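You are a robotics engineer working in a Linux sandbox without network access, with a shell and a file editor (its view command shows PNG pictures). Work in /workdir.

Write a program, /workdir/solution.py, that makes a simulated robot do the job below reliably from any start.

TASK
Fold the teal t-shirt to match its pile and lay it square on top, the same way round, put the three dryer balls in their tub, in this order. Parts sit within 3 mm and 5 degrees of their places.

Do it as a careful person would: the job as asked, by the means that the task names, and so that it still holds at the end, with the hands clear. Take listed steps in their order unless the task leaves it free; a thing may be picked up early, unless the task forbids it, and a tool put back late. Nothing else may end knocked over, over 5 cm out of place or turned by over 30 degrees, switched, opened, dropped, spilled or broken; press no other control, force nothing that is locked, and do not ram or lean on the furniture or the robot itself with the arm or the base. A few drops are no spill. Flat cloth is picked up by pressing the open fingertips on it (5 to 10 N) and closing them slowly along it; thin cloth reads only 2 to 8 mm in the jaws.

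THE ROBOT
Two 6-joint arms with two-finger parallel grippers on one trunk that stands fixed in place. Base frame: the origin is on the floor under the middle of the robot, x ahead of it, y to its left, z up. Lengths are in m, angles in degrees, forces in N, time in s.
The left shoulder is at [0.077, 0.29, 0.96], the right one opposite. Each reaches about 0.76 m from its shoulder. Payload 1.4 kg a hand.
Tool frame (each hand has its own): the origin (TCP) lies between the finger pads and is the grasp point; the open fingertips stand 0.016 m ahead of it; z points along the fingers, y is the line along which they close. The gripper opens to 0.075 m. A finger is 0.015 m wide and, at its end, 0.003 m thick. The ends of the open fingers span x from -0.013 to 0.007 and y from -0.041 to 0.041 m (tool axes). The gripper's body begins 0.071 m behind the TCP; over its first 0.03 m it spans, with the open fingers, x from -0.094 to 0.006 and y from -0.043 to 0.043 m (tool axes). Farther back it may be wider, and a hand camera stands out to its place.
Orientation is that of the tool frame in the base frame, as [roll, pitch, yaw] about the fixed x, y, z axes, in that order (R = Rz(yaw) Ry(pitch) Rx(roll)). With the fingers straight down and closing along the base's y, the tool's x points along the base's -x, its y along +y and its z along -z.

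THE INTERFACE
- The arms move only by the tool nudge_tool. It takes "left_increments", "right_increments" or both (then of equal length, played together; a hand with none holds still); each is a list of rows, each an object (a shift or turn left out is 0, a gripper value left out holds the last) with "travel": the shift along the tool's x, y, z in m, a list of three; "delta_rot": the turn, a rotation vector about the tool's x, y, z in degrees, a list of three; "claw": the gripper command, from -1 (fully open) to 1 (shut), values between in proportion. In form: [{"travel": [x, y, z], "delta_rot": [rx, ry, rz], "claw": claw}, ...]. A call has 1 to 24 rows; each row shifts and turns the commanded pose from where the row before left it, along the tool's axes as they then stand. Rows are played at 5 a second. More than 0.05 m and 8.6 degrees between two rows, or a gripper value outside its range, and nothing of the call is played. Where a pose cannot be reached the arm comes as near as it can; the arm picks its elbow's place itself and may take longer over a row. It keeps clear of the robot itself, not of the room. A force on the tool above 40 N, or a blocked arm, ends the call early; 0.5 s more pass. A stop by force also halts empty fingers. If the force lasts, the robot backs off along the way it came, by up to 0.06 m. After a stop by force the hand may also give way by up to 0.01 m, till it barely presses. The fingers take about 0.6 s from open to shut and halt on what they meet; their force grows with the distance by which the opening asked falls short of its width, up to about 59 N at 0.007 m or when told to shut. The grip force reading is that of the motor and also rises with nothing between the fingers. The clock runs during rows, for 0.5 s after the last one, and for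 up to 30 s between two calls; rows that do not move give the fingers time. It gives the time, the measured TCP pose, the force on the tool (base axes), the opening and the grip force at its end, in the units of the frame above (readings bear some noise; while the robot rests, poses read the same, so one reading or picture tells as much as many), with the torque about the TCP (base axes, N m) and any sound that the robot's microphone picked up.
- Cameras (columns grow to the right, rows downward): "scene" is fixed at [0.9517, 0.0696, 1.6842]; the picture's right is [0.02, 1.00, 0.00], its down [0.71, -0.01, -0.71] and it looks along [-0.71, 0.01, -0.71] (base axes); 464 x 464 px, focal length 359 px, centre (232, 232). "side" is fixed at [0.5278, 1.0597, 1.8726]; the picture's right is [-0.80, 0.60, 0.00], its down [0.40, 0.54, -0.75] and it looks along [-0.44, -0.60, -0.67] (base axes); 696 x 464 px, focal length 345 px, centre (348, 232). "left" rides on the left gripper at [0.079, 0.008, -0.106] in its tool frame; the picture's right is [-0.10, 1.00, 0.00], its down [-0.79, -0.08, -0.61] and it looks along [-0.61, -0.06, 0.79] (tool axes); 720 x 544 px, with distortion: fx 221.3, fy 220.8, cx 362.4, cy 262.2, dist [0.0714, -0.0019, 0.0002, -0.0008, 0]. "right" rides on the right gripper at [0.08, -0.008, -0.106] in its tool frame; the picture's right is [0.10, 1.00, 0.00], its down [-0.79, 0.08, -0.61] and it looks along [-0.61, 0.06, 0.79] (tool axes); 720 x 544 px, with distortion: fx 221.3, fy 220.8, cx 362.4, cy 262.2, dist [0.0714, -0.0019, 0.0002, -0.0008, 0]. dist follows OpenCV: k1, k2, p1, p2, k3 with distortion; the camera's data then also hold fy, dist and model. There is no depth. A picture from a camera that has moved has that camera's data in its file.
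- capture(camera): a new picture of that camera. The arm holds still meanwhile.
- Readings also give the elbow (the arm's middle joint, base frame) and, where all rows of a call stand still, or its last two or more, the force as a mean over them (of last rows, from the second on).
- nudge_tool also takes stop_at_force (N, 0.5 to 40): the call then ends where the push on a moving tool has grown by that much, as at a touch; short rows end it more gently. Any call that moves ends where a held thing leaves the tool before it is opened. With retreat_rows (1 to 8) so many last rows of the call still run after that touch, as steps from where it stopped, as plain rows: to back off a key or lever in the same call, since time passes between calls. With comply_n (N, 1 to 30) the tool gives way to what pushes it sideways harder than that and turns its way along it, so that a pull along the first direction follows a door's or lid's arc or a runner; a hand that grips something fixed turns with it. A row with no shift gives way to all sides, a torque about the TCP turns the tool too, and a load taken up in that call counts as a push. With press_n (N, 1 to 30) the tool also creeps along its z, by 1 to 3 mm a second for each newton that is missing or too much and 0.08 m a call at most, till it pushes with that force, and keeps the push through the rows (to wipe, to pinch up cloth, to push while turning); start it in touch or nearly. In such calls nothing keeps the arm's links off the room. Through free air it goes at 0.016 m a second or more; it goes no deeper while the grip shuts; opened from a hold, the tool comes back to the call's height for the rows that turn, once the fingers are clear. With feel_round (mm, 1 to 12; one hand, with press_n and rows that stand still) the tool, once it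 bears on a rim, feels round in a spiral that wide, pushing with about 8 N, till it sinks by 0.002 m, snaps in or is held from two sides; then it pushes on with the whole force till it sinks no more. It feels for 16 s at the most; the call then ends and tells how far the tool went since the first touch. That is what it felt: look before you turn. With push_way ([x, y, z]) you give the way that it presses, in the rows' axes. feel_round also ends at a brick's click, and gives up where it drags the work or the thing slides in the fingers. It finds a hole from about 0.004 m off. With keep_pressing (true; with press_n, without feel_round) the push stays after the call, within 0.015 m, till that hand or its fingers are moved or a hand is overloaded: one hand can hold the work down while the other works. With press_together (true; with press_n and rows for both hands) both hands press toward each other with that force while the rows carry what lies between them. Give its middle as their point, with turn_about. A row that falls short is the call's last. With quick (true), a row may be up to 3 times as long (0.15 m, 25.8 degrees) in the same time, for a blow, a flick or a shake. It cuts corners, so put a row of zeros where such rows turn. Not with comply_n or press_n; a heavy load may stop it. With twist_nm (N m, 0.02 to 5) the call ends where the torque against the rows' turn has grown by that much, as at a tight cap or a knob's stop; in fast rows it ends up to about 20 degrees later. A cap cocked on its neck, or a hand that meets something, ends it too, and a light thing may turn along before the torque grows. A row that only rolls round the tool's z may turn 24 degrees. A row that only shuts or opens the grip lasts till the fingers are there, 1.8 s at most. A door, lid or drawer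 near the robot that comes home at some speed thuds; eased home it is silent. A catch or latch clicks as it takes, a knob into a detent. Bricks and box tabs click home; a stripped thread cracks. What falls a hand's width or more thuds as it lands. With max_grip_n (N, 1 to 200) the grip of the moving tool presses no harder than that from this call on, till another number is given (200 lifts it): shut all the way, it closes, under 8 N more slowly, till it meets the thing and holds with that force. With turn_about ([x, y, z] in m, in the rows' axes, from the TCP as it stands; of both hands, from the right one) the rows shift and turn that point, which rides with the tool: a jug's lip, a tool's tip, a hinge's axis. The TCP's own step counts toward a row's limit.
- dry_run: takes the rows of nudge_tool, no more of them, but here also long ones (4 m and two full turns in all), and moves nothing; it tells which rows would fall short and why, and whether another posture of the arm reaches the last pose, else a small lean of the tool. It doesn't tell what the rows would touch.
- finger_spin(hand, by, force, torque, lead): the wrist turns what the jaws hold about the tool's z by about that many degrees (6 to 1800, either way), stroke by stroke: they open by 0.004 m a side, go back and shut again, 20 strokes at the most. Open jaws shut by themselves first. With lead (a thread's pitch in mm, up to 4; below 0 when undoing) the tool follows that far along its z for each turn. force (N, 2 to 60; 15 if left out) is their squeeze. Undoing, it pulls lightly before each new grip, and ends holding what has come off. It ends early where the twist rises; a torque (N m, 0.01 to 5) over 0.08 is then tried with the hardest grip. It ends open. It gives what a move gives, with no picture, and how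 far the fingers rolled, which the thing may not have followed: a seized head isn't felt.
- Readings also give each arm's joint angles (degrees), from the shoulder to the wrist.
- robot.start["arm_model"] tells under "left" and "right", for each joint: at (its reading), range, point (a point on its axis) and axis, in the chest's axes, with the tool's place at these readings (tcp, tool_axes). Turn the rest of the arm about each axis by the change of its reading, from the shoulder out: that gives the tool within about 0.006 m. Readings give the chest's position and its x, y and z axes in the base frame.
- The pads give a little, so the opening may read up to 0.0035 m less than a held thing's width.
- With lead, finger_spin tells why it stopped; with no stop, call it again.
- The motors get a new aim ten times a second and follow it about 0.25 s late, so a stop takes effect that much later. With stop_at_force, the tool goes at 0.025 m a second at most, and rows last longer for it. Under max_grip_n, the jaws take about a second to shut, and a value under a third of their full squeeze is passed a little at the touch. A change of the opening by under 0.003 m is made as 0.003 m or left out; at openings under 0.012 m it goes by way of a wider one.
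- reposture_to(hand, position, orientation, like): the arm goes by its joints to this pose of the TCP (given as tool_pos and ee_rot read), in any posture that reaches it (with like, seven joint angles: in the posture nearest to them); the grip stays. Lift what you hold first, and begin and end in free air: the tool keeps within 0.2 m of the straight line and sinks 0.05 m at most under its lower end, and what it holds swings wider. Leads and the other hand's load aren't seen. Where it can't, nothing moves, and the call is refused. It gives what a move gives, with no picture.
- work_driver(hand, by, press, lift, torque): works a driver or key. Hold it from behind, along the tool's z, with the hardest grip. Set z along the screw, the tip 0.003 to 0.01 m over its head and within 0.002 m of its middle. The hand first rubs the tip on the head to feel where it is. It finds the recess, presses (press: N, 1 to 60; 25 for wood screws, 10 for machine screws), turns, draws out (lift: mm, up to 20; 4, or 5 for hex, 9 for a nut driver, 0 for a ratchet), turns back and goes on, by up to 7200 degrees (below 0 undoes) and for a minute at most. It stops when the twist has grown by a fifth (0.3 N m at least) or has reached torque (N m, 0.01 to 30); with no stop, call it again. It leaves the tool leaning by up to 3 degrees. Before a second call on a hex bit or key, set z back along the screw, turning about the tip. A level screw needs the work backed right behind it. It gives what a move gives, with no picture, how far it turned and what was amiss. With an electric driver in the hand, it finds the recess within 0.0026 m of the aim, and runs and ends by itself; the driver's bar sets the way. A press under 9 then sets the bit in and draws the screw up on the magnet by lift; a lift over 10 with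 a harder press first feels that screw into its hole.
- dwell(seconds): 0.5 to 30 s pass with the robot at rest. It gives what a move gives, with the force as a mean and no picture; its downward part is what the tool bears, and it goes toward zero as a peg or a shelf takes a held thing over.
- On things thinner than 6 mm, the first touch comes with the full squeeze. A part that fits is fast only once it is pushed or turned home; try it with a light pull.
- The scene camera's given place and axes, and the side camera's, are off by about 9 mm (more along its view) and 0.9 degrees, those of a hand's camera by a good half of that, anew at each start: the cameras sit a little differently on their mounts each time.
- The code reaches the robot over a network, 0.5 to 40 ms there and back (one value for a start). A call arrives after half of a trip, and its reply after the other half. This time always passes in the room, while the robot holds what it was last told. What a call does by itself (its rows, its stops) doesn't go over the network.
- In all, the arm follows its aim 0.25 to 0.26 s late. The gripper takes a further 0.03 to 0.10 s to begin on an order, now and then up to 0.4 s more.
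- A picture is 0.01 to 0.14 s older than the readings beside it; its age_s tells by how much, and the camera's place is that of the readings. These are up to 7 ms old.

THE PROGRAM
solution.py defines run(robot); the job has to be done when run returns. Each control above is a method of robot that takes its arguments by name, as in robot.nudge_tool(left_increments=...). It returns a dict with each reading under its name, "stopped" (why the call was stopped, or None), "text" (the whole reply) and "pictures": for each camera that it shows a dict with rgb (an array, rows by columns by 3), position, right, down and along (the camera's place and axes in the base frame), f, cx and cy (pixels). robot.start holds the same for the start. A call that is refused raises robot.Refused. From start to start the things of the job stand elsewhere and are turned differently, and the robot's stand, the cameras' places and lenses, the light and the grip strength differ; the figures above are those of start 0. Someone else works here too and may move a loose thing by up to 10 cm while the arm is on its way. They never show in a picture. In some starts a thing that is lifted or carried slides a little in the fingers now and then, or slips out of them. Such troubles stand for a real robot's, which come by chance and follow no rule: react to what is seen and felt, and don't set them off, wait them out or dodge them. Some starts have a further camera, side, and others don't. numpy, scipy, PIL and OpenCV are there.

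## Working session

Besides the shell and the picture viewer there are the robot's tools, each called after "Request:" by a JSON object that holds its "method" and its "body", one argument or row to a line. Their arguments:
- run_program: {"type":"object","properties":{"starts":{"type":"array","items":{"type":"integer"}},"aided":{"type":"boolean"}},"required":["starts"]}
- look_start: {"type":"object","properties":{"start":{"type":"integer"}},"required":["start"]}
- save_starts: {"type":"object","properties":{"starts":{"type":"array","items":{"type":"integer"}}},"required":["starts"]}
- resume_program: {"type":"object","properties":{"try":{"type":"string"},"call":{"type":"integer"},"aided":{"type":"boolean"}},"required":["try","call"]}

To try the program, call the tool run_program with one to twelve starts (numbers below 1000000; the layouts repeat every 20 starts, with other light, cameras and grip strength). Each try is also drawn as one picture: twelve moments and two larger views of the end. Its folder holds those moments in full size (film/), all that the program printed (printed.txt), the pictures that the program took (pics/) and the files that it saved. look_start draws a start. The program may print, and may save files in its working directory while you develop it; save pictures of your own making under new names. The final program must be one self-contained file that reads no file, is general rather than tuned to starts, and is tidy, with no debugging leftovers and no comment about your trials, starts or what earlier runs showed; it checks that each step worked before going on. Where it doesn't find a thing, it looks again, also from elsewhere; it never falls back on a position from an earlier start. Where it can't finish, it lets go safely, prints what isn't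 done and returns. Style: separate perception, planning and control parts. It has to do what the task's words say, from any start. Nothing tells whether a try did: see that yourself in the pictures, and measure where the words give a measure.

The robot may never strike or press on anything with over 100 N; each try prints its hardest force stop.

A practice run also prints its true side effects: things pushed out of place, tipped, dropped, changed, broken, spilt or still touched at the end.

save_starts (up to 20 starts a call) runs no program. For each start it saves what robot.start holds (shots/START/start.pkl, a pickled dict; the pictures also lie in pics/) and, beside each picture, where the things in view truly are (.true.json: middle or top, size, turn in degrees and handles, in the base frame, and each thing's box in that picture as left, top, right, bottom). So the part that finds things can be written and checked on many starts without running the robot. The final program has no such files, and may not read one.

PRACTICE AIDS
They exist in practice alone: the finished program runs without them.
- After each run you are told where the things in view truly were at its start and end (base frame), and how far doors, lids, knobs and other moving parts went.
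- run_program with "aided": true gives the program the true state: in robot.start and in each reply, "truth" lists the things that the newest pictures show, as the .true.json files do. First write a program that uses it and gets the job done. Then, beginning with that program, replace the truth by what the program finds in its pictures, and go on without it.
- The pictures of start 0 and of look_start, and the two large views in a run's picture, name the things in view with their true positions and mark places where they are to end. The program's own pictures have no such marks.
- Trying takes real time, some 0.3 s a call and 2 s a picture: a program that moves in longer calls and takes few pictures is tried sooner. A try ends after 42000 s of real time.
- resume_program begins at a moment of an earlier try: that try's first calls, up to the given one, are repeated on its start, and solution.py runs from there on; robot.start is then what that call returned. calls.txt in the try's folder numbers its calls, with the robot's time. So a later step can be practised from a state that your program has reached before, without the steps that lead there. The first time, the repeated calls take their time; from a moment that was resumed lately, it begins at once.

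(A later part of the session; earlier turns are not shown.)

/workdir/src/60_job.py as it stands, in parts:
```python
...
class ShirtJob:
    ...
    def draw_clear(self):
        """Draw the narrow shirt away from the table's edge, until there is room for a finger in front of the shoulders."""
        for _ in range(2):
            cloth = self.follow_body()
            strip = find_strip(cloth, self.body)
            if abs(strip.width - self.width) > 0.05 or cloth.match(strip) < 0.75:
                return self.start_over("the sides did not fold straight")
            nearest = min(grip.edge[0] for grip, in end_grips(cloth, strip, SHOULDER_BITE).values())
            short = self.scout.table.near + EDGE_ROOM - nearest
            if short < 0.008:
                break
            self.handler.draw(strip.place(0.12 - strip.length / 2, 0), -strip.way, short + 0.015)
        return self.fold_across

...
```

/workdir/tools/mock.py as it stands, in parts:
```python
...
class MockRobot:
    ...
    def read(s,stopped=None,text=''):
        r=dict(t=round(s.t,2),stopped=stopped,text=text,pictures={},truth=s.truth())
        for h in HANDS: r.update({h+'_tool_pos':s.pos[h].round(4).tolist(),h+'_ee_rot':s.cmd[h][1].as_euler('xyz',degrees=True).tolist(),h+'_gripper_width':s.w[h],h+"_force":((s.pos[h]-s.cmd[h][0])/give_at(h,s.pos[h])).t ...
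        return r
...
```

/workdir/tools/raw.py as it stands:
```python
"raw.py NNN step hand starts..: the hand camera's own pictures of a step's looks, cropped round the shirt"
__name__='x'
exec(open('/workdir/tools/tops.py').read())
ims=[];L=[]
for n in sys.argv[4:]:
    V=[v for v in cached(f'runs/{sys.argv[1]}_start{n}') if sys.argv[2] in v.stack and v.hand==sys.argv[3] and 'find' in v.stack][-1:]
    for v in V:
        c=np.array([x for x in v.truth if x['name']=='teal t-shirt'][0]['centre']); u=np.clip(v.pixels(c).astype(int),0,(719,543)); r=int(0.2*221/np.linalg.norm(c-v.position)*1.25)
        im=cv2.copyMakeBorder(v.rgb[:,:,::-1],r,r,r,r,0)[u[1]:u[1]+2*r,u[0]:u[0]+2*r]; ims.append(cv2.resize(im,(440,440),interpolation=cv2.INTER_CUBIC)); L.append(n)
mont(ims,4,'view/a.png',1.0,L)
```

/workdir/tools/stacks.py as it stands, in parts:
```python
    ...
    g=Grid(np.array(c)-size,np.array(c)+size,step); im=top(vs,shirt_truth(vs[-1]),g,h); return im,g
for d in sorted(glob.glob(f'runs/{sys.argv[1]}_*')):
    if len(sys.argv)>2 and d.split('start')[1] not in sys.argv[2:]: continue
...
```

```bash
cd /workdir && python tools/fixed.py 021 scene 8 101 103 104 107 111 109 && cp view/a.png view/b.png && python tools/raw.py 021 check_stack right 101 103 104 105 106 107 109 110 111; for n in 101 111 107; do echo == $n; sed -n '/== stack/,$p' runs/021_start$n/notes.txt | cut -c1-420; done
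```

```text
== 101
244 t=213 == stack min 79 ([[532, 315, 748], [553, 260, 746], [456, 288, 745], [496, 212, 759], [581, 214, 742]], 0.778)
254 t=220   pile Box([0.388, -0.368] hd -4.2 L 0.223 W 0.198)
260 t=224   box Box([0.473, 0.243] hd 0.0 L 0.229 W 0.200) match 0.95 length 0.232
266 t=230   closer [0.356, 0.33] [-6.0, -0.0] slant -2.4 lean 25
267 t=230   closer [0.36, 0.158] [-2.0, -0.0] slant -2.3 lean 28
269 t=232   pressed [('left', 12.2, [0.003, 0.0, 0.012], 0.747), ('right', 10.0, [0.014, 0.022, 0.04], 0.743)]
270 t=238   held {'left': [0.386, 0.327], 'right': [0.388, 0.175]} [(0.0074, 25, -83), (0.0065, 33, 82)] ([[533, 316, 749], [553, 259, 747], [457, 288, 745], [494, 212, 759], [577, 216, 746]], 0.784)
272 t=239   carried [[[0.383, 0.334, 0.786], [0.383, 0.154, 0.786]]] at [[0.379, 0.328, 0.783], [0.384, 0.162, 0.786]] [0.0071, 0.0062] ([[527, 310, 748], [546, 253, 746], [448, 283, 745], [486, 206, 759], [570, 210, 743]], 0.813)
274 t=240   carried [[[0.383, 0.34, 0.786], [0.383, 0.148, 0.786]]] at [[0.378, 0.332, 0.785], [0.385, 0.161, 0.789]] [0.0071, 0.0062] ([[526, 309, 748], [544, 252, 745], [447, 283, 745], [484, 206, 759], [568, 209, 742]], 0.814)
274 t=240   took [[0.387, 0.244], [0.383, 0.244], 0.176] span 0.171
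276 t=242   carried [[[0.49, 0.332, 0.912], [0.49, 0.156, 0.912]], [[0.447, 0.332, 1.058], [0.447, 0.156, 1.058]]] at [[0.443, 0.325, 1.056], [0.442, 0.161, 1.052]] [0.0071, 0.0062] ([[439, 291, 854], [428, 238, 857], [419, 277, 942], [452, 220, 921], [476, 198, 858]], 1.085)
279 t=250   carried [[[0.347, -0.275, 1.068], [0.334, -0.451, 1.068]], [[0.53, -0.289, 1.018], [0.517, -0.464, 1.018]], [[0.327, -0.274, 0.824], [0.314, -0.45, 0.824]]] at [[0.325, -0.292, 0.842], [0.313, -0.433, 0.825]] [0.0068, 0.0062] ([[496, -351, 785], [505, -397, 791], [435, -349, 788], [443, -378, 814], [515, -406, 794]], 0.853)
281 t=251   carried [[[0.308, -0.271, 0.78], [0.295, -0.447, 0.796]]] at [[0.312, -0.294, 0.807], [0.297, -0.433, 0.801]] [0.0068, 0.0062] ([[491, -352, 785], [497, -402, 793], [432, -351, 788], [436, -379, 811], [503, -412, 798]], 0.827)
286 t=254   let go ([[491, -352, 785], [498, -402, 793], [432, -351, 788], [437, -379, 811], [504, -412, 797]], 0.821)
286 t=254 == check_stack min 98 ([[491, -352, 785], [498, -402, 793], [432, -351, 788], [437, -379, 811], [504, -412, 797]], 0.821)
295 t=260 == balls [{'name': 'teal t-shirt', 'centre': [0.388, -0.373, 0.796], 'corners': [[0.297, -0.262, 0.791], [0.267, -0.45, 0.8], [0.474, -0.494, 0.803], [0.486, -0.273, 0.795]], 'top_z': 0.821, 'own_corners': [[0.491, -0.352, 0.785], [0.498, -0.402, 0.793], [0.432, -0.351, 0.788], [0.437, -0.379, 0.811]], 'lies_open': 0.27, 'neck': [0.504, -0.412, 0.797]}]
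295 t=260 LATE
== 111
263 t=230 == stack min 85 ([[575, 310, 744], [571, 196, 752], [515, 235, 744], [510, 162, 753], [555, 217, 776]], 0.801)
273 t=238   pile Box([0.424, -0.38] hd -3.0 L 0.227 W 0.204)
279 t=242   box Box([0.499, 0.209] hd 9.0 L 0.221 W 0.211) match 0.91 length 0.221
285 t=247   closer [0.38, 0.278] [-4.0, -1.0] slant -0.5 lean 25
286 t=247   closer [0.406, 0.104] [-8.0, -1.0] slant 3.7 lean 25
287 t=249   pressed [('left', 12.5, [0.007, -0.001, 0.013], 0.743), ('right', 12.4, [0.007, 0.007, 0.033], 0.747)]
288 t=255   held {'left': [0.41, 0.276], 'right': [0.416, 0.107]} [(0.0079, 25, -75), (0.0018, 30, -263)] ([[575, 310, 745], [571, 195, 752], [515, 234, 744], [508, 161, 754], [596, 221, 766]], 0.796)
290 t=256   carried [[[0.392, 0.284, 0.784], [0.421, 0.102, 0.784]]] at [[0.393, 0.282, 0.783], [0.419, 0.107, 0.787]] [0.0079, 0.0018] ([[569, 314, 744], [562, 201, 753], [507, 240, 744], [498, 167, 753], [586, 227, 764]], 0.819)
292 t=257   carried [[[0.391, 0.29, 0.784], [0.422, 0.096, 0.784]]] at [[0.392, 0.286, 0.783], [0.419, 0.101, 0.782]] [0.0079, 0.0018] ([[568, 315, 744], [560, 203, 753], [505, 242, 744], [496, 168, 753], [585, 228, 762]], 0.819)
294 t=257   carried [[[0.39, 0.296, 0.784], [0.423, 0.09, 0.784]]] at [[0.392, 0.289, 0.784], [0.42, 0.101, 0.785]] [0.0079, 0.0018] ([[568, 315, 744], [559, 203, 753], [504, 243, 744], [494, 169, 753], [584, 228, 762]], 0.82)
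294 t=257   took [[0.413, 0.194], [0.407, 0.193], 0.195] span 0.19
296 t=260   carried [[[0.497, 0.306, 0.911], [0.528, 0.113, 0.911]], [[0.455, 0.3, 1.063], [0.486, 0.107, 1.063]]] at [[0.455, 0.294, 1.061], [0.484, 0.11, 1.063]] [0.0079, 0.0018] ([[495, 278, 847], [464, 146, 828], [458, 183, 890], [481, 178, 959], [472, 245, 875]], 1.096)
299 t=268   carried [[[0.374, -0.281, 1.073], [0.363, -0.476, 1.073]], [[0.548, -0.29, 1.023], [0.538, -0.485, 1.023]], [[0.354, -0.28, 0.828], [0.343, -0.475, 0.828]]] at [[0.356, -0.282, 0.83], [0.342, -0.473, 0.828]] [0.0076, 0.0018] ([[554, -337, 789], [563, -459, 769], [513, -406, 794], [452, -390, 793], [519, -319, 801]], 0.86)
301 t=269   carried [[[0.333, -0.279, 0.799], [0.323, -0.474, 0.801]]] at [[0.336, -0.283, 0.804], [0.322, -0.474, 0.8]] [0.0076, 0.0018] ([[549, -325, 793], [558, -457, 778], [501, -405, 794], [442, -388, 794], [510, -311, 800]], 0.832)
306 t=274   let go ([[549, -324, 793], [558, -457, 777], [502, -404, 793], [441, -387, 795], [510, -310, 800]], 0.814)
306 t=274 == check_stack min 102 ([[549, -324, 793], [558, -457, 777], [502, -404, 793], [441, -387, 795], [510, -310, 800]], 0.814)
315 t=280 == balls [{'name': 'teal t-shirt', 'centre': [0.425, -0.36, 0.792], 'corners': [[0.555, -0.276, 0.778], [0.306, -0.258, 0.782], [0.324, -0.456, 0.799], [0.554, -0.49, 0.781]], 'top_z': 0.814, 'own_corners': [[0.549, -0.324, 0.793], [0.558, -0.457, 0.777], [0.502, -0.404, 0.793], [0.441, -0.387, 0.795]], 'lies_open': 0.3, 'neck': [0.51, -0.31, 0.8]}]
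315 t=280 LATE
== 107
241 t=216 == stack min 79 ([[581, 275, 743], [560, 228, 751], [460, 213, 751], [501, 150, 764], [549, 216, 793]], 0.806)
250 t=222   pile Box([0.382, -0.387] hd 3.1 L 0.225 W 0.201)
256 t=226   box Box([0.49, 0.206] hd 9.0 L 0.218 W 0.210) match 0.93 length 0.223
262 t=231   closer [0.376, 0.278] [-1.0, -0.0] slant 0.3 lean 23
263 t=231   closer [0.392, 0.098] [-0.0, -0.0] slant 1.6 lean 24
264 t=233   pressed [('left', 7.5, [0.008, 0.013, 0.01], 0.742), ('right', 11.1, [0.013, 0.013, 0.03], 0.744)]
265 t=235   held {'left': [0.398, 0.29], 'right': [0.412, 0.112]} [(0.0063, 24, -75), (0.0029, 28, -263)] ([[581, 277, 744], [560, 228, 751], [460, 214, 751], [499, 150, 765], [555, 217, 794]], 0.802)
267 t=236   carried [[[0.391, 0.284, 0.785], [0.421, 0.098, 0.785]]] at [[0.395, 0.293, 0.785], [0.42, 0.104, 0.78]] [0.0061, 0.0029] ([[579, 280, 744], [558, 231, 751], [456, 215, 752], [498, 153, 765], [553, 220, 794]], 0.817)
269 t=237   carried [[[0.39, 0.29, 0.785], [0.422, 0.093, 0.785]]] at [[0.394, 0.295, 0.786], [0.422, 0.1, 0.782]] [0.0061, 0.0029] ([[577, 281, 744], [557, 232, 751], [454, 215, 752], [497, 153, 765], [551, 221, 794]], 0.818)
271 t=238   carried [[[0.389, 0.296, 0.785], [0.423, 0.087, 0.785]]] at [[0.394, 0.299, 0.786], [0.423, 0.098, 0.783]] [0.0061, 0.0029] ([[577, 281, 744], [556, 232, 751], [453, 216, 752], [496, 154, 766], [551, 222, 794]], 0.818)
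271 t=238   took [[0.407, 0.192], [0.406, 0.191], 0.217] span 0.203
273 t=240   carried [[[0.494, 0.315, 0.911], [0.528, 0.101, 0.911]], [[0.452, 0.309, 1.061], [0.486, 0.094, 1.061]]] at [[0.454, 0.309, 1.064], [0.483, 0.105, 1.054]] [0.0061, 0.0029] ([[483, 260, 856], [477, 203, 845], [461, 216, 946], [495, 174, 958], [502, 239, 877]], 1.095)
276 t=248   carried [[[0.323, -0.282, 1.071], [0.334, -0.499, 1.071]], [[0.506, -0.272, 1.021], [0.517, -0.489, 1.021]], [[0.303, -0.283, 0.828], [0.314, -0.5, 0.828]]] at [[0.311, -0.283, 0.834], [0.308, -0.489, 0.827]] [0.0061, 0.0029] ([[518, -317, 783], [541, -440, 765], [458, -392, 787], [426, -400, 795], [506, -340, 796]], 0.861)
278 t=249   carried [[[0.282, -0.29, 0.794], [0.293, -0.507, 0.8]]] at [[0.291, -0.29, 0.803], [0.29, -0.495, 0.802]] [0.0061, 0.0029] ([[510, -321, 790], [535, -447, 772], [449, -398, 787], [418, -406, 795], [494, -348, 802]], 0.829)
282 t=252   let go ([[510, -320, 790], [535, -446, 771], [449, -398, 787], [418, -406, 795], [495, -348, 800]], 0.821)
282 t=252 == check_stack min 92 ([[510, -320, 790], [535, -446, 771], [449, -398, 787], [418, -406, 795], [495, -348, 800]], 0.821)
291 t=258 == balls [{'name': 'teal t-shirt', 'centre': [0.391, -0.377, 0.793], 'corners': [[0.508, -0.261, 0.791], [0.269, -0.287, 0.793], [0.287, -0.489, 0.797], [0.529, -0.482, 0.765]], 'top_z': 0.821, 'own_corners': [[0.51, -0.32, 0.79], [0.535, -0.446, 0.771], [0.449, -0.398, 0.787], [0.418, -0.406, 0.795]], 'lies_open': 0.32, 'neck': [0.495, -0.348, 0.8]}]
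291 t=258 LATE
```

View /workdir/view/b.png

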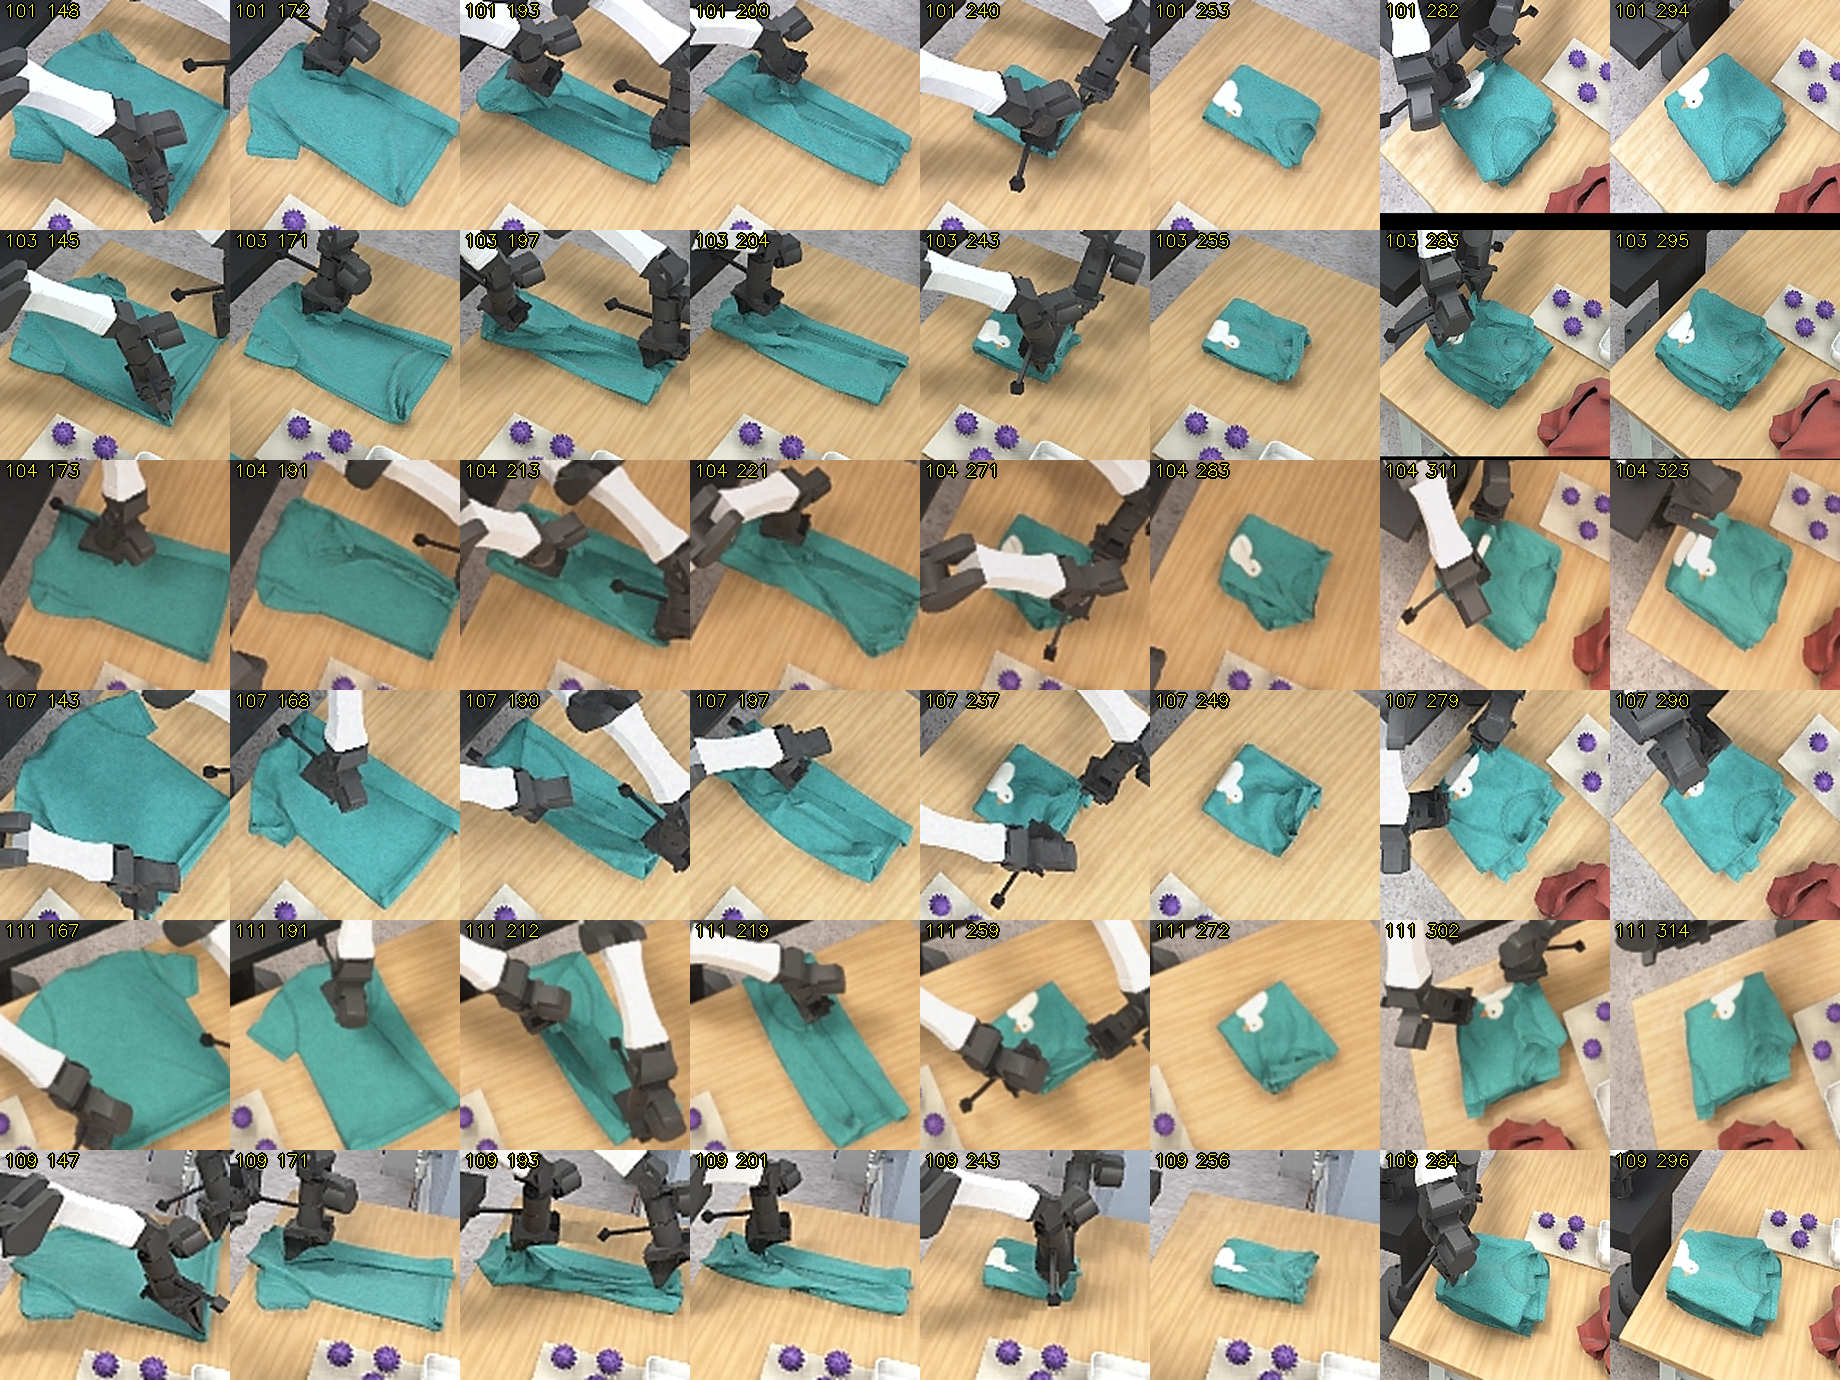

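View /workdir/view/a.png

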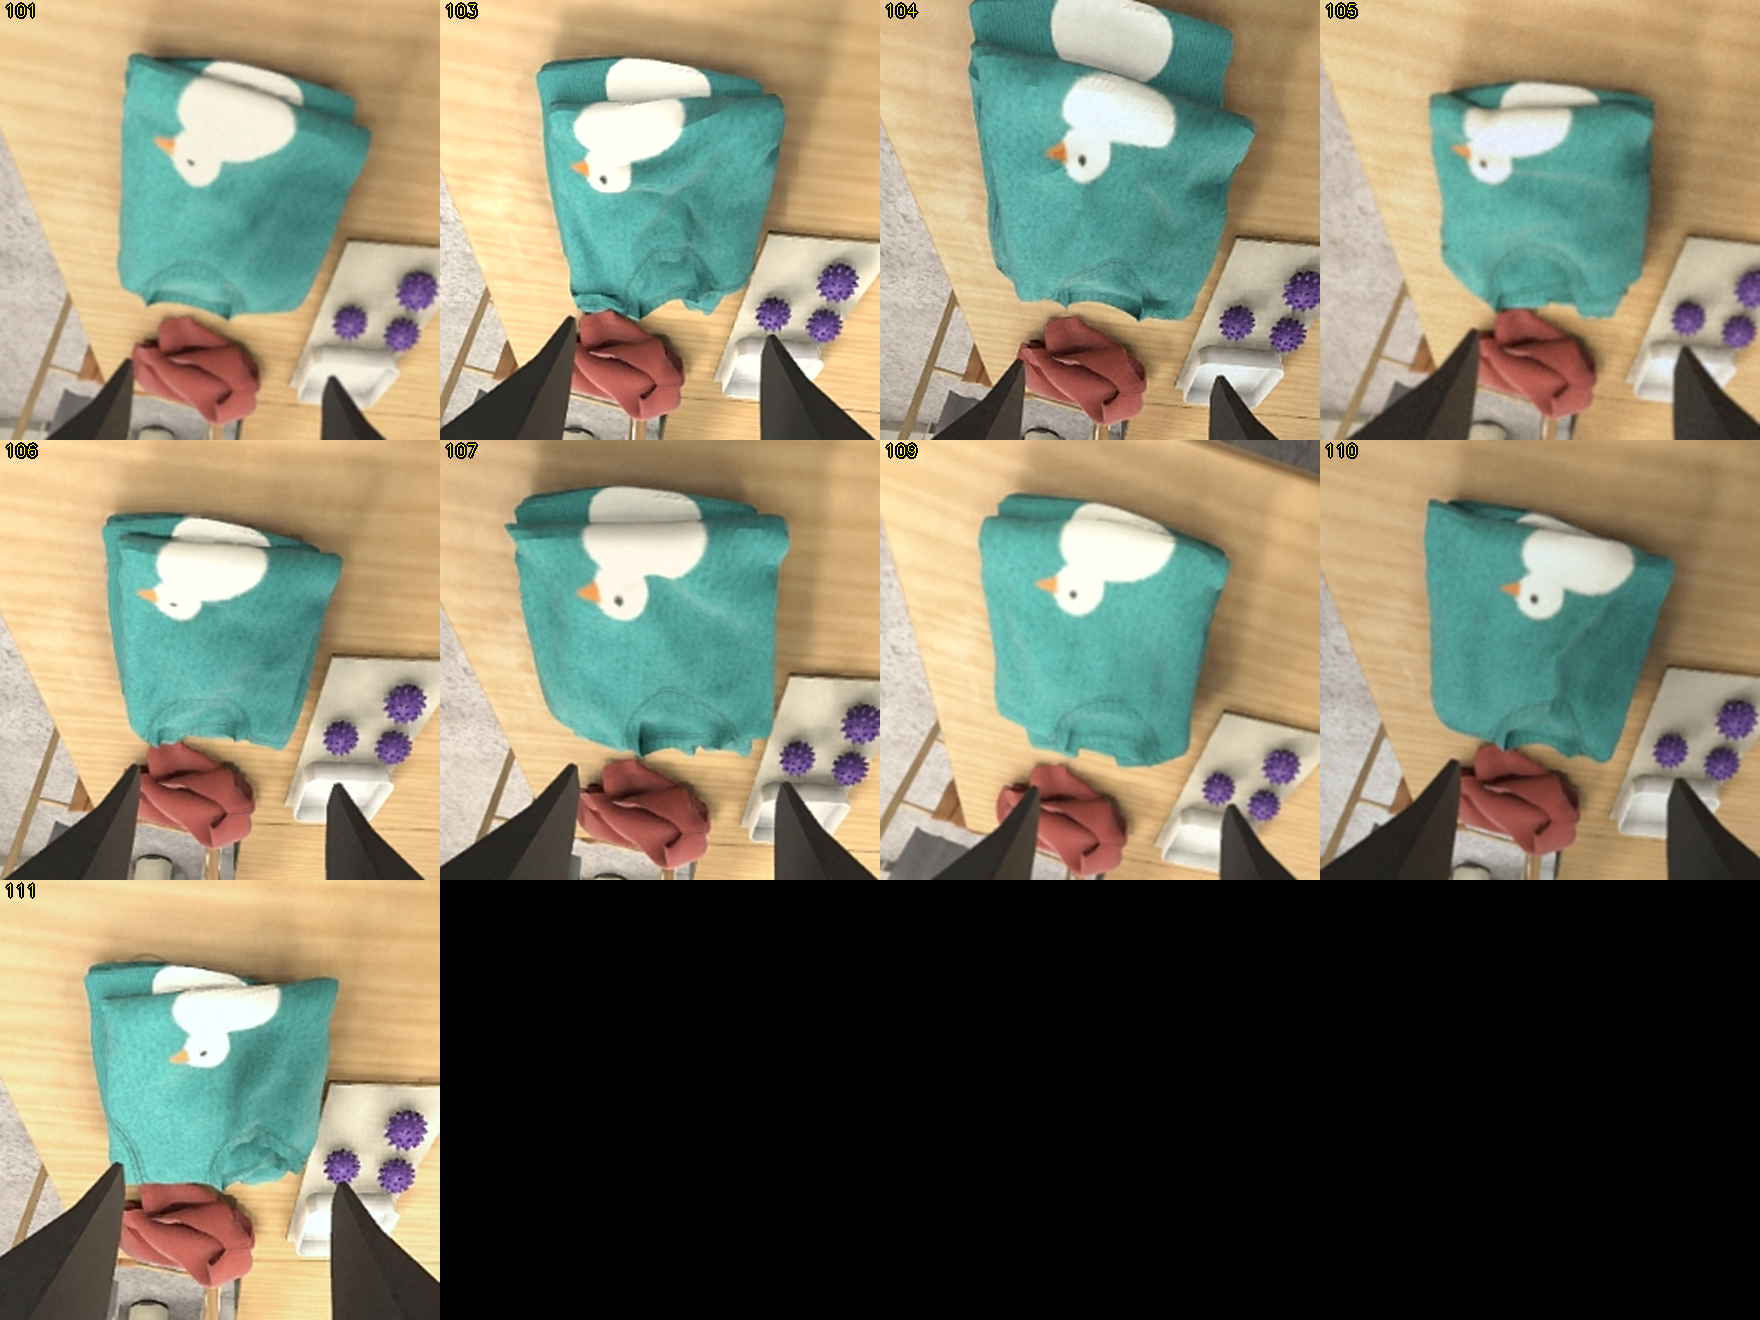

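```bash
cd /workdir && cat > tools/skew.py <<'EOF'
"skew.py NNN: collar offset in the strip, the packet and the stack"
import sys,re,glob,ast,numpy as np
def box(l):
    m=re.search(r'Box\(\[(.*?)\] hd (\S+) L (\S+) W (\S+?)\)',l); return np.array(eval(m[1])),float(m[2]),float(m[3]),float(m[4])
def tr(l):
    m=re.findall(r'\(\[\[.*?\]\], [\d.]+\)',l); return np.array(eval(m[-1])[0])/1000 if m else None
def loc(b,p):
    a=np.radians(b[1]); w=np.array([np.cos(a),np.sin(a)]); w*=np.sign(w[0]); d=p[:2]-b[0]; return (d@w*1000).round(),((d@(-w[1],w[0]))*1000).round()
for d in sorted(glob.glob(f'runs/{sys.argv[1]}_*')):
    L=open(d+'/notes.txt').read().split('\n'); I={k:[i for i,l in enumerate(L) if '== '+k in l] for k in ('fold_across','stack','check_stack')}
    if not I['check_stack']: continue
    a,s,c=[I[k][-1] for k in I]; f=lambda i,k:next(l for l in L[i:] if k in l)
    sb=box(f(a,'  box ')); pb=box(f(s,'  box ')); pile=box(f(s,'  pile '))
    op=lambda l:[x[0] for x in eval(re.search(r'\} (\[\(.*?\)\])',l)[1])]
    print(d[-3:],re.sub(r"[{}']|[A-Z_]+: ",'',f(0,'variant').split('variant')[1])[12:],'| strip hd %.0f L %.3f W %.3f N'%sb[1:],loc(sb,tr(L[a])[4])[1],op(f(a,'  held')),'| packet hd %.0f L %.3f W %.3f N'%pb[1:],*loc(pb,tr(L[s])[4]),op(f(s,'  held')),
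      '| stack hd %.0f N'%pile[1],*loc(pile,tr(L[c])[4]),'H',*loc(pile,tr(L[c])[0]),*loc(pile,tr(L[c])[1]))
EOF
python tools/skew.py 021; python tools/skew.py 020; python tools/skew.py 019; sed -n '/== fold_sides/,$p' runs/021_start104/notes.txt | cut -c1-330
```

```text
101 : 0.68, SIZE_TOLERANCE: 0.09, ACROSS_SWEEP: 0.03, SWEEP: 0.0, FOLD_BITE: 0.04, LAST_LEAN: 24.0 | strip hd -177 L 0.476 W 0.188 N -14.0 [0.0031, 0.0031] | packet hd 0 L 0.229 W 0.200 N 108.0 -29.0 [0.0074, 0.0065] | stack hd -4 N 119.0 -35.0 H 102.0 24.0 112.0 -26.0
103 : 0.68, SIZE_TOLERANCE: 0.09, ACROSS_SWEEP: 0.03, SWEEP: 0.025, FOLD_BITE: 0.04, LAST_LEAN: 10.0 | strip hd -178 L 0.471 W 0.187 N -8.0 [0.0017, 0.0035] | packet hd 8 L 0.226 W 0.206 N 74.0 -11.0 [0.0087, 0.0061] | stack hd 5 N 114.0 25.0 H 138.0 47.0 97.0 -27.0
104 : 0.68, SIZE_TOLERANCE: 0.09, ACROSS_SWEEP: 0.0, SWEEP: 0.0, FOLD_BITE: 0.04, LAST_LEAN: 10.0 | strip hd 179 L 0.466 W 0.216 N 5.0 [0.0024, 0.006] | packet hd -7 L 0.234 W 0.239 N 76.0 7.0 [0.0078, 0.0086] | stack hd 1 N 133.0 6.0 H 119.0 56.0 99.0 -121.0
105 : 0.68, SIZE_TOLERANCE: 0.09, ACROSS_SWEEP: 0.03, SWEEP: 0.0, FOLD_BITE: 0.03, LAST_LEAN: 10.0 | strip hd -174 L 0.477 W 0.183 N -10.0 [0.0015, 0.0055] | packet hd 4 L 0.209 W 0.210 N 80.0 -34.0 [0.0055, 0.0077] | stack hd 6 N 88.0 -21.0 H 125.0 30.0 108.0 -22.0
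106 : 0.68, SIZE_TOLERANCE: 0.09, ACROSS_SWEEP: 0.0, SWEEP: 0.025, FOLD_BITE: 0.04, LAST_LEAN: 24.0 | strip hd -176 L 0.474 W 0.188 N -13.0 [0.0027, 0.0032] | packet hd 9 L 0.224 W 0.203 N 93.0 -44.0 [0.0069, 0.0073] | stack hd -4 N 104.0 -6.0 H 116.0 63.0 126.0 -32.0
107 : 0.68, SIZE_TOLERANCE: 0.09, ACROSS_SWEEP: 0.03, SWEEP: 0.025, FOLD_BITE: 0.03, LAST_LEAN: 24.0 | strip hd -174 L 0.486 W 0.193 N 9.0 [0.0023, 0.0017] | packet hd 9 L 0.218 W 0.210 N 60.0 1.0 [0.0063, 0.0029] | stack hd 3 N 115.0 33.0 H 131.0 60.0 150.0 -67.0
109 : 0.68, SIZE_TOLERANCE: 0.09, ACROSS_SWEEP: 0.03, SWEEP: 0.0, FOLD_BITE: 0.04, LAST_LEAN: 24.0 | strip hd 177 L 0.470 W 0.190 N 6.0 [0.0027, 0.0046] | packet hd 2 L 0.230 W 0.195 N 91.0 -1.0 [0.0061, 0.0084] | stack hd 4 N 97.0 17.0 H 126.0 30.0 128.0 -21.0
110 : 0.68, SIZE_TOLERANCE: 0.09, ACROSS_SWEEP: 0.0, SWEEP: 0.025, FOLD_BITE: 0.03, LAST_LEAN: 10.0 | strip hd -179 L 0.483 W 0.189 N 5.0 [0.0031, 0.0041] | packet hd 3 L 0.222 W 0.206 N 63.0 10.0 [0.0072, 0.0053] | stack hd -6 N 110.0 23.0 H 101.0 61.0 92.0 -38.0
111 : 0.68, SIZE_TOLERANCE: 0.09, ACROSS_SWEEP: 0.03, SWEEP: 0.025, FOLD_BITE: 0.04, LAST_LEAN: 10.0 | strip hd -179 L 0.472 W 0.197 N 7.0 [0.0022, 0.0036] | packet hd 9 L 0.221 W 0.211 N 57.0 -1.0 [0.0079, 0.0018] | stack hd -3 N 82.0 74.0 H 122.0 62.0 138.0 -70.0
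159 t=140 == fold_sides min 51 ([[593, 365, 766], [602, 37, 760], [254, 13, 759], [265, 419, 741], [200, 170, 702]], 0.77)
159 t=140   body Box([0.424, 0.182] hd -179.2 L 0.475 W 0.356) shoulders [0.222, 0.22] hems [0.154, 0.182]
159 t=140   -- fold_sleeve [-1, 0.096]
163 t=144   closer [0.274, 0.422] [0.0, 16.0] slant 1.3 lean 5
165 t=146   pressed [('left', 6.9, [0.001, 0.001, 0.008], 0.74)]
166 t=147   held {'left': [0.274, 0.413]} [(0.0022, 2, 0)] ([[592, 365, 766], [602, 37, 760], [254, 13, 759], [270, 419, 741], [199, 171, 702]], 0.77)
168 t=150   carried [[[0.275, 0.389, 0.788]], [[0.276, 0.328, 0.827]], [[0.277, 0.228, 0.785]]] at [[0.277, 0.229, 0.788]] [0.0022] ([[597, 333, 775], [602, 37, 759], [254, 13, 759], [270, 237, 795], [202, 170, 700]], 0.813)
170 t=151   fold edge 0.142
172 t=153   carried [[[0.278, 0.155, 0.781]], [[0.279, 0.137, 0.765]]] at [[0.278, 0.137, 0.765]] [0.0022] ([[621, 291, 758], [602, 37, 759], [254, 13, 759], [281, 151, 762], [204, 169, 699]], 0.785)
176 t=155   let go ([[622, 293, 753], [602, 37, 759], [254, 13, 759], [297, 142, 754], [204, 169, 699]], 0.778)
182 t=160   body Box([0.444, 0.17] hd -179.2 L 0.475 W 0.356) shoulders [0.202, 0.098] hems [0.152, 0.132]
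182 t=160   -- fold_corner [-1, 0.132, 0.096]
182 t=160   hem grip -1 [0.602, 0.304] up 0.042
186 t=163   closer [0.602, 0.304] [8.0, 6.0] slant 4.1 lean 17
187 t=165   pressed [('left', 12.1, [0.014, -0.0, 0.037], 0.751)]
188 t=166   held {'left': [0.607, 0.296]} [(0.0044, 26, -1)] ([[628, 290, 741], [604, 40, 759], [257, 15, 759], [303, 146, 753], [203, 172, 704]], 0.77)
190 t=169   carried [[[0.619, 0.282, 0.765]], [[0.624, 0.252, 0.784]], [[0.632, 0.202, 0.761]]] at [[0.632, 0.206, 0.765]] [0.0044] ([[638, 207, 745], [601, 32, 760], [256, 15, 759], [306, 144, 753], [197, 181, 715]], 0.775)
195 t=177   let go ([[639, 208, 745], [601, 32, 760], [256, 15, 759], [306, 145, 753], [198, 182, 714]], 0.775)
201 t=181   body Box([0.446, 0.174] hd -179.2 L 0.475 W 0.356) shoulders [0.202, 0.096] hems [0.152, 0.068]
201 t=181   -- fold_whole_side [0.097, 0.117]
201 t=181   hem grip 1 [0.584, 0.024] up 0.076
207 t=186   closer [0.584, 0.024] [20.0, -12.0] slant 5.8 lean 31
208 t=186   closer [0.262, -0.054] [8.0, 10.0] slant 2.7 lean 3
209 t=189   pressed [('left', 8.5, [0.022, -0.012, 0.046], 0.756), ('right', 9.6, [0.002, 0.001, 0.013], 0.745)]
210 t=190   held {'left': [0.59, 0.027], 'right': [0.266, -0.042]} [(0.0022, 39, 0), (0.0028, 3, 0)] ([[646, 223, 745], [618, 28, 751], [257, 2, 754], [313, 137, 754], [203, 172, 717]], 0.769)
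212 t=193   carried [[[0.61, 0.026, 0.765], [0.274, -0.003, 0.781]], [[0.61, 0.041, 0.765], [0.273, 0.039, 0.816]], [[0.61, 0.067, 0.765], [0.273, 0.092, 0.83]]] at [[0.608, 0.065, 0.762], [0.276, 0.088, 0.831]] [0.0022, 0.0026] ([[646, 223, 745], [608, 73, 755], [258, 121, 811], [313, 138, 753], [203, 172, 716]], 0.841)
217 t=200   let go ([[646, 223, 745], [593, 55, 756], [255, 121, 812], [313, 138, 753], [203, 172, 716]], 0.841)
220 t=203   carried [[[0.272, 0.145, 0.798]], [[0.271, 0.189, 0.765]]] at [[0.273, 0.187, 0.768]] [0.0026] ([[646, 223, 745], [574, 42, 757], [254, 184, 744], [311, 141, 748], [202, 173, 716]], 0.773)
224 t=206   let go ([[646, 223, 745], [574, 42, 757], [254, 182, 745], [311, 138, 748], [202, 173, 716]], 0.774)
231 t=211   body Box([0.45, 0.17] hd -179.2 L 0.475 W 0.356) shoulders [0.1, 0.094] hems [0.113, 0.079]
231 t=211 == draw_clear min 75 ([[646, 223, 745], [574, 42, 757], [254, 182, 745], [311, 138, 748], [202, 173, 716]], 0.774)
231 t=211   body Box([0.45, 0.17] hd -179.2 L 0.475 W 0.356) shoulders [0.1, 0.094] hems [0.113, 0.079]
231 t=211   strip Box([0.426, 0.157] hd 177.9 L 0.468 W 0.219) match 0.86
231 t=211   box Box([0.426, 0.157] hd 177.9 L 0.468 W 0.219) match 0.86 length 0.459
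234 t=216   pressed [('left', 8.9, [0.007, -0.003, 0.028], 0.745)]
236 t=220   drawn [[0.54, 0.152], [0.999, -0.037], 0.072] [0.616, 0.142, 0.881] ([[689, 227, 745], [621, 31, 758], [302, 171, 750], [358, 127, 747], [232, 163, 742]], 0.776)
242 t=224   body Box([0.488, 0.162] hd -179.2 L 0.475 W 0.356) shoulders [0.102, 0.092] hems [0.113, 0.083]
242 t=224   strip Box([0.465, 0.149] hd 178.2 L 0.474 W 0.218) match 0.87
242 t=224   box Box([0.465, 0.149] hd 178.2 L 0.474 W 0.218) match 0.87 length 0.470
245 t=228   pressed [('left', 8.0, [0.014, -0.006, 0.034], 0.749)]
247 t=231   drawn [[0.581, 0.145], [0.999, -0.032], 0.03] [0.616, 0.139, 0.876] ([[708, 225, 745], [641, 28, 758], [322, 167, 750], [379, 123, 747], [252, 158, 742]], 0.776)
247 t=231 == fold_across min 80 ([[708, 225, 745], [641, 28, 758], [322, 167, 750], [379, 123, 747], [252, 158, 742]], 0.776)
253 t=235   body Box([0.504, 0.16] hd -179.2 L 0.475 W 0.356) shoulders [0.097, 0.09] hems [0.122, 0.084]
253 t=235   strip Box([0.48, 0.147] hd 178.6 L 0.466 W 0.216) match 0.87
253 t=235   box Box([0.48, 0.147] hd 178.6 L 0.466 W 0.216) match 0.87 length 0.462
259 t=241   closer [0.266, 0.23] [-4.0, 0.0] slant -3.2 lean 20
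260 t=241   closer [0.252, 0.074] [10.0, -0.0] slant -1.9 lean 27
261 t=243   pressed [('left', 18.4, [0.003, -0.002, 0.009], 0.748), ('right', 8.5, [0.006, 0.011, 0.017], 0.74)]
262 t=248   held {'left': [0.291, 0.225], 'right': [0.27, 0.092]} [(0.0024, 25, -90), (0.006, 28, 83)] ([[708, 224, 745], [641, 28, 757], [321, 171, 749], [375, 125, 747], [262, 159, 748]], 0.775)
264 t=250   carried [[[0.285, 0.234, 0.786], [0.281, 0.069, 0.786]]] at [[0.287, 0.231, 0.786], [0.284, 0.074, 0.786]] [0.0024, 0.0028] ([[705, 225, 745], [641, 28, 757], [317, 170, 759], [371, 125, 747], [276, 153, 782]], 0.802)
266 t=250   carried [[[0.285, 0.24, 0.786], [0.281, 0.063, 0.786]]] at [[0.288, 0.234, 0.787], [0.285, 0.071, 0.787]] [0.0024, 0.0028] ([[705, 225, 745], [641, 28, 757], [317, 171, 762], [370, 125, 747], [278, 153, 782]], 0.803)
268 t=251   carried [[[0.285, 0.246, 0.786], [0.281, 0.057, 0.786]]] at [[0.289, 0.238, 0.787], [0.287, 0.07, 0.789]] [0.0024, 0.0028] ([[705, 225, 745], [641, 28, 757], [318, 172, 765], [370, 126, 748], [280, 154, 784]], 0.806)
268 t=251   took [[0.28, 0.151], [0.283, 0.151], 0.172] span 0.167
270 t=256   carried [[[0.181, 0.24, 0.891], [0.177, 0.068, 0.891]], [[0.226, 0.239, 0.826], [0.222, 0.067, 0.826]], [[0.547, 0.231, 0.771], [0.542, 0.059, 0.771]]] at [[0.547, 0.227, 0.774], [0.54, 0.064, 0.773]] [0.0024, 0.0028] ([[549, 236, 741], [487, 30, 757], [519, 162, 758], [457, 123, 755], [531, 142, 773]], 0.791)
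275 t=260   let go ([[549, 237, 742], [487, 31, 757], [517, 162, 759], [456, 123, 755], [538, 145, 765]], 0.792)
275 t=260 == stack min 91 ([[549, 237, 742], [487, 31, 757], [517, 162, 759], [456, 123, 755], [538, 145, 765]], 0.792)
284 t=266   pile Box([0.373, -0.386] hd 1.3 L 0.224 W 0.198)
290 t=270   box Box([0.462, 0.147] hd -7.0 L 0.234 W 0.239) match 0.86 length 0.242
296 t=276   closer [0.366, 0.26] [-4.0, 1.0] slant -3.9 lean 20
297 t=276   closer [0.358, 0.07] [6.0, -1.0] slant -2.3 lean 26
298 t=278   pressed [('left', 13.2, [0.003, -0.002, 0.016], 0.749), ('right', 6.1, [0.01, 0.013, 0.024], 0.743)]
299 t=284   held {'left': [0.399, 0.252], 'right': [0.384, 0.082]} [(0.0078, 26, -90), (0.0086, 28, 83)] ([[549, 241, 743], [486, 34, 758], [517, 164, 759], [456, 127, 756], [540, 148, 769]], 0.792)
301 t=285   carried [[[0.404, 0.259, 0.786], [0.379, 0.063, 0.786]]] at [[0.4, 0.255, 0.787], [0.384, 0.069, 0.785]] [0.0076, 0.0082] ([[545, 236, 742], [481, 27, 757], [509, 159, 758], [447, 123, 758], [532, 141, 767]], 0.826)
303 t=286   carried [[[0.404, 0.265, 0.786], [0.379, 0.057, 0.786]]] at [[0.403, 0.258, 0.788], [0.384, 0.067, 0.787]] [0.0076, 0.0082] ([[544, 234, 742], [479, 26, 758], [508, 157, 758], [445, 122, 759], [531, 140, 768]], 0.827)
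303 t=286   took [[0.391, 0.161], [0.391, 0.161], 0.197] span 0.192
305 t=288   carried [[[0.512, 0.246, 0.916], [0.488, 0.05, 0.916]], [[0.469, 0.251, 1.063], [0.445, 0.056, 1.063]]] at [[0.466, 0.244, 1.062], [0.447, 0.058, 1.058]] [0.0076, 0.0082] ([[468, 196, 878], [487, 50, 894], [455, 136, 930], [457, 118, 984], [485, 136, 873]], 1.101)
308 t=297   carried [[[0.338, -0.282, 1.073], [0.343, -0.479, 1.073]], [[0.527, -0.278, 1.023], [0.531, -0.475, 1.023]], [[0.318, -0.283, 0.824], [0.323, -0.479, 0.824]]] at [[0.322, -0.3, 0.837], [0.321, -0.463, 0.821]] [0.0074, 0.008] ([[501, -323, 786], [490, -499, 781], [456, -394, 799], [411, -390, 796], [517, -372, 782]], 
310 t=298   carried [[[0.297, -0.282, 0.784], [0.301, -0.479, 0.8]]] at [[0.305, -0.302, 0.808], [0.302, -0.466, 0.797]] [0.0074, 0.008] ([[490, -327, 796], [475, -505, 786], [444, -400, 802], [401, -393, 796], [504, -378, 794]], 0.831)
315 t=306   let go ([[491, -327, 794], [475, -505, 785], [446, -398, 800], [401, -392, 796], [506, -377, 788]], 0.823)
315 t=306 == check_stack min 109 ([[491, -327, 794], [475, -505, 785], [446, -398, 800], [401, -392, 796], [506, -377, 788]], 0.823)
324 t=312 == balls [{'name': 'teal t-shirt', 'centre': [0.387, -0.381, 0.794], 'corners': [[0.301, -0.266, 0.791], [0.274, -0.481, 0.799], [0.478, -0.512, 0.778], [0.501, -0.284, 0.782]], 'top_z': 0.823, 'own_corners': [[0.491, -0.327, 0.794], [0.475, -0.505, 0.785], [0.446, -0.398, 0.8], [0.401, -0.392, 0.796]], 'lies_open': 0.
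324 t=312 LATETraceback (most recent call last):
  File "/workdir/tools/skew.py", line 10, in <module>
    L=open(d+'/notes.txt').read().split('\n'); I={k:[i for i,l in enumerate(L) if '== '+k in l] for k in ('fold_across','stack','check_stack')}
      ~~~~^^^^^^^^^^^^^^^^
FileNotFoundError: [Errno 2] No such file or directory: 'runs/019_start0/notes.txt'
```

```bash
cd /workdir && cat tools/packs.py; cat tools/tops.py; python tools/packs.py 021
```

```text
"packs.py NNN: last strip look and packet look"
__name__='x'
exec(open('/workdir/tools/tops.py').read())
import glob
ims=[];L=[]
for d in sorted(glob.glob(f'runs/{sys.argv[1]}_*')):
    K=looks(d); n=d.split('start')[1]
    for i,(a,b,P) in enumerate(K):
        if 'stack' in a.stack and 'check_stack' not in a.stack:
            c=np.array([0.45,0.21]); g=Grid(c-(0.27,0.19),c+(0.27,0.19),0.00125)
            ims+=[top(K[i-1][:2],K[i-1][2],g,0.746),top([a,b],P,g,0.756)]; L+=[n,'']
mont(ims,6,'view/a.png',1.0,L)
"tops.py out.png ncols scale [step,step] dir [dir..]: every changed look at the shirt, from above, truth marked"
import sys
exec(open('/workdir/tools/offline.py').read())
STEPS=('open_up','lay_flat','draw_up','measure','fold_sides','spread_out','fold_sides','fold_sleeves','fold_hem','draw_clear','fold_across','stack','check_stack','fetch')
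def cached(d):
    c='/tmp/vc/'+d.strip('/').replace('/','_')+'.pkl'; os.makedirs('/tmp/vc',exist_ok=True)
    if not os.path.exists(c): pickle.dump([vars(v) for v in views(d,2)],open(c,'wb'))
    V=[]
    for s in pickle.load(open(c,'rb')): v=View.__new__(View); vars(v).update(s); V.append(v)
    return V
def shirt_truth(v):
    t=[x for x in (v.truth or []) if x['name']=='teal t-shirt']; return np.array(t[0]['own_corners']+[t[0]['neck']]) if t else None
def looks(d,hand='left'):
    V=cached(d); out=[]; last=None
    W=[v for v in V if 'find' in v.stack and v.hand==hand]; i=0
    while i+1<len(W):
        a,b=W[i],W[i+1]
        if b.n-a.n>3: i+=1; continue
        i+=2; P=shirt_truth(b)
        if P is not None and last is not None and abs(P-last).max()<0.004: continue
        last=P; out.append((a,b,P))
    return out
def top(vs,P,g,h=0.744):
    im=show(from_above(vs,g,h)[0])
    if P is not None:
        for p,s in zip(P,'HHSSN'):
            r,c=np.array(g.shape)-1-g.cell(p); cv2.circle(im,(int(c),int(r)),2,(0,0,255),-1); cv2.putText(im,s,(int(c)+3,int(r)-3),0,0.4,(0,0,255),1)
    return im
if __name__=='__main__':
    g=Grid((0.14,-0.12),(0.74,0.62),0.002); ims=[]; L=[]; A=sys.argv[4:]; want=None
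    if not os.path.isdir(A[0]): want=A.pop(0).split(',')
    for d in A:
        for a,b,P in looks(d)[1:]:
            st=[s for s in a.stack if s in STEPS][-1:] or ['?']
            if want and st[0] not in want: continue
            ims.append(top([a,b],P,g)); L.append(f"{d.split('start')[1]} n{a.n} {st[0]}")
    mont(ims,int(sys.argv[2]),sys.argv[1],float(sys.argv[3]),L)
```

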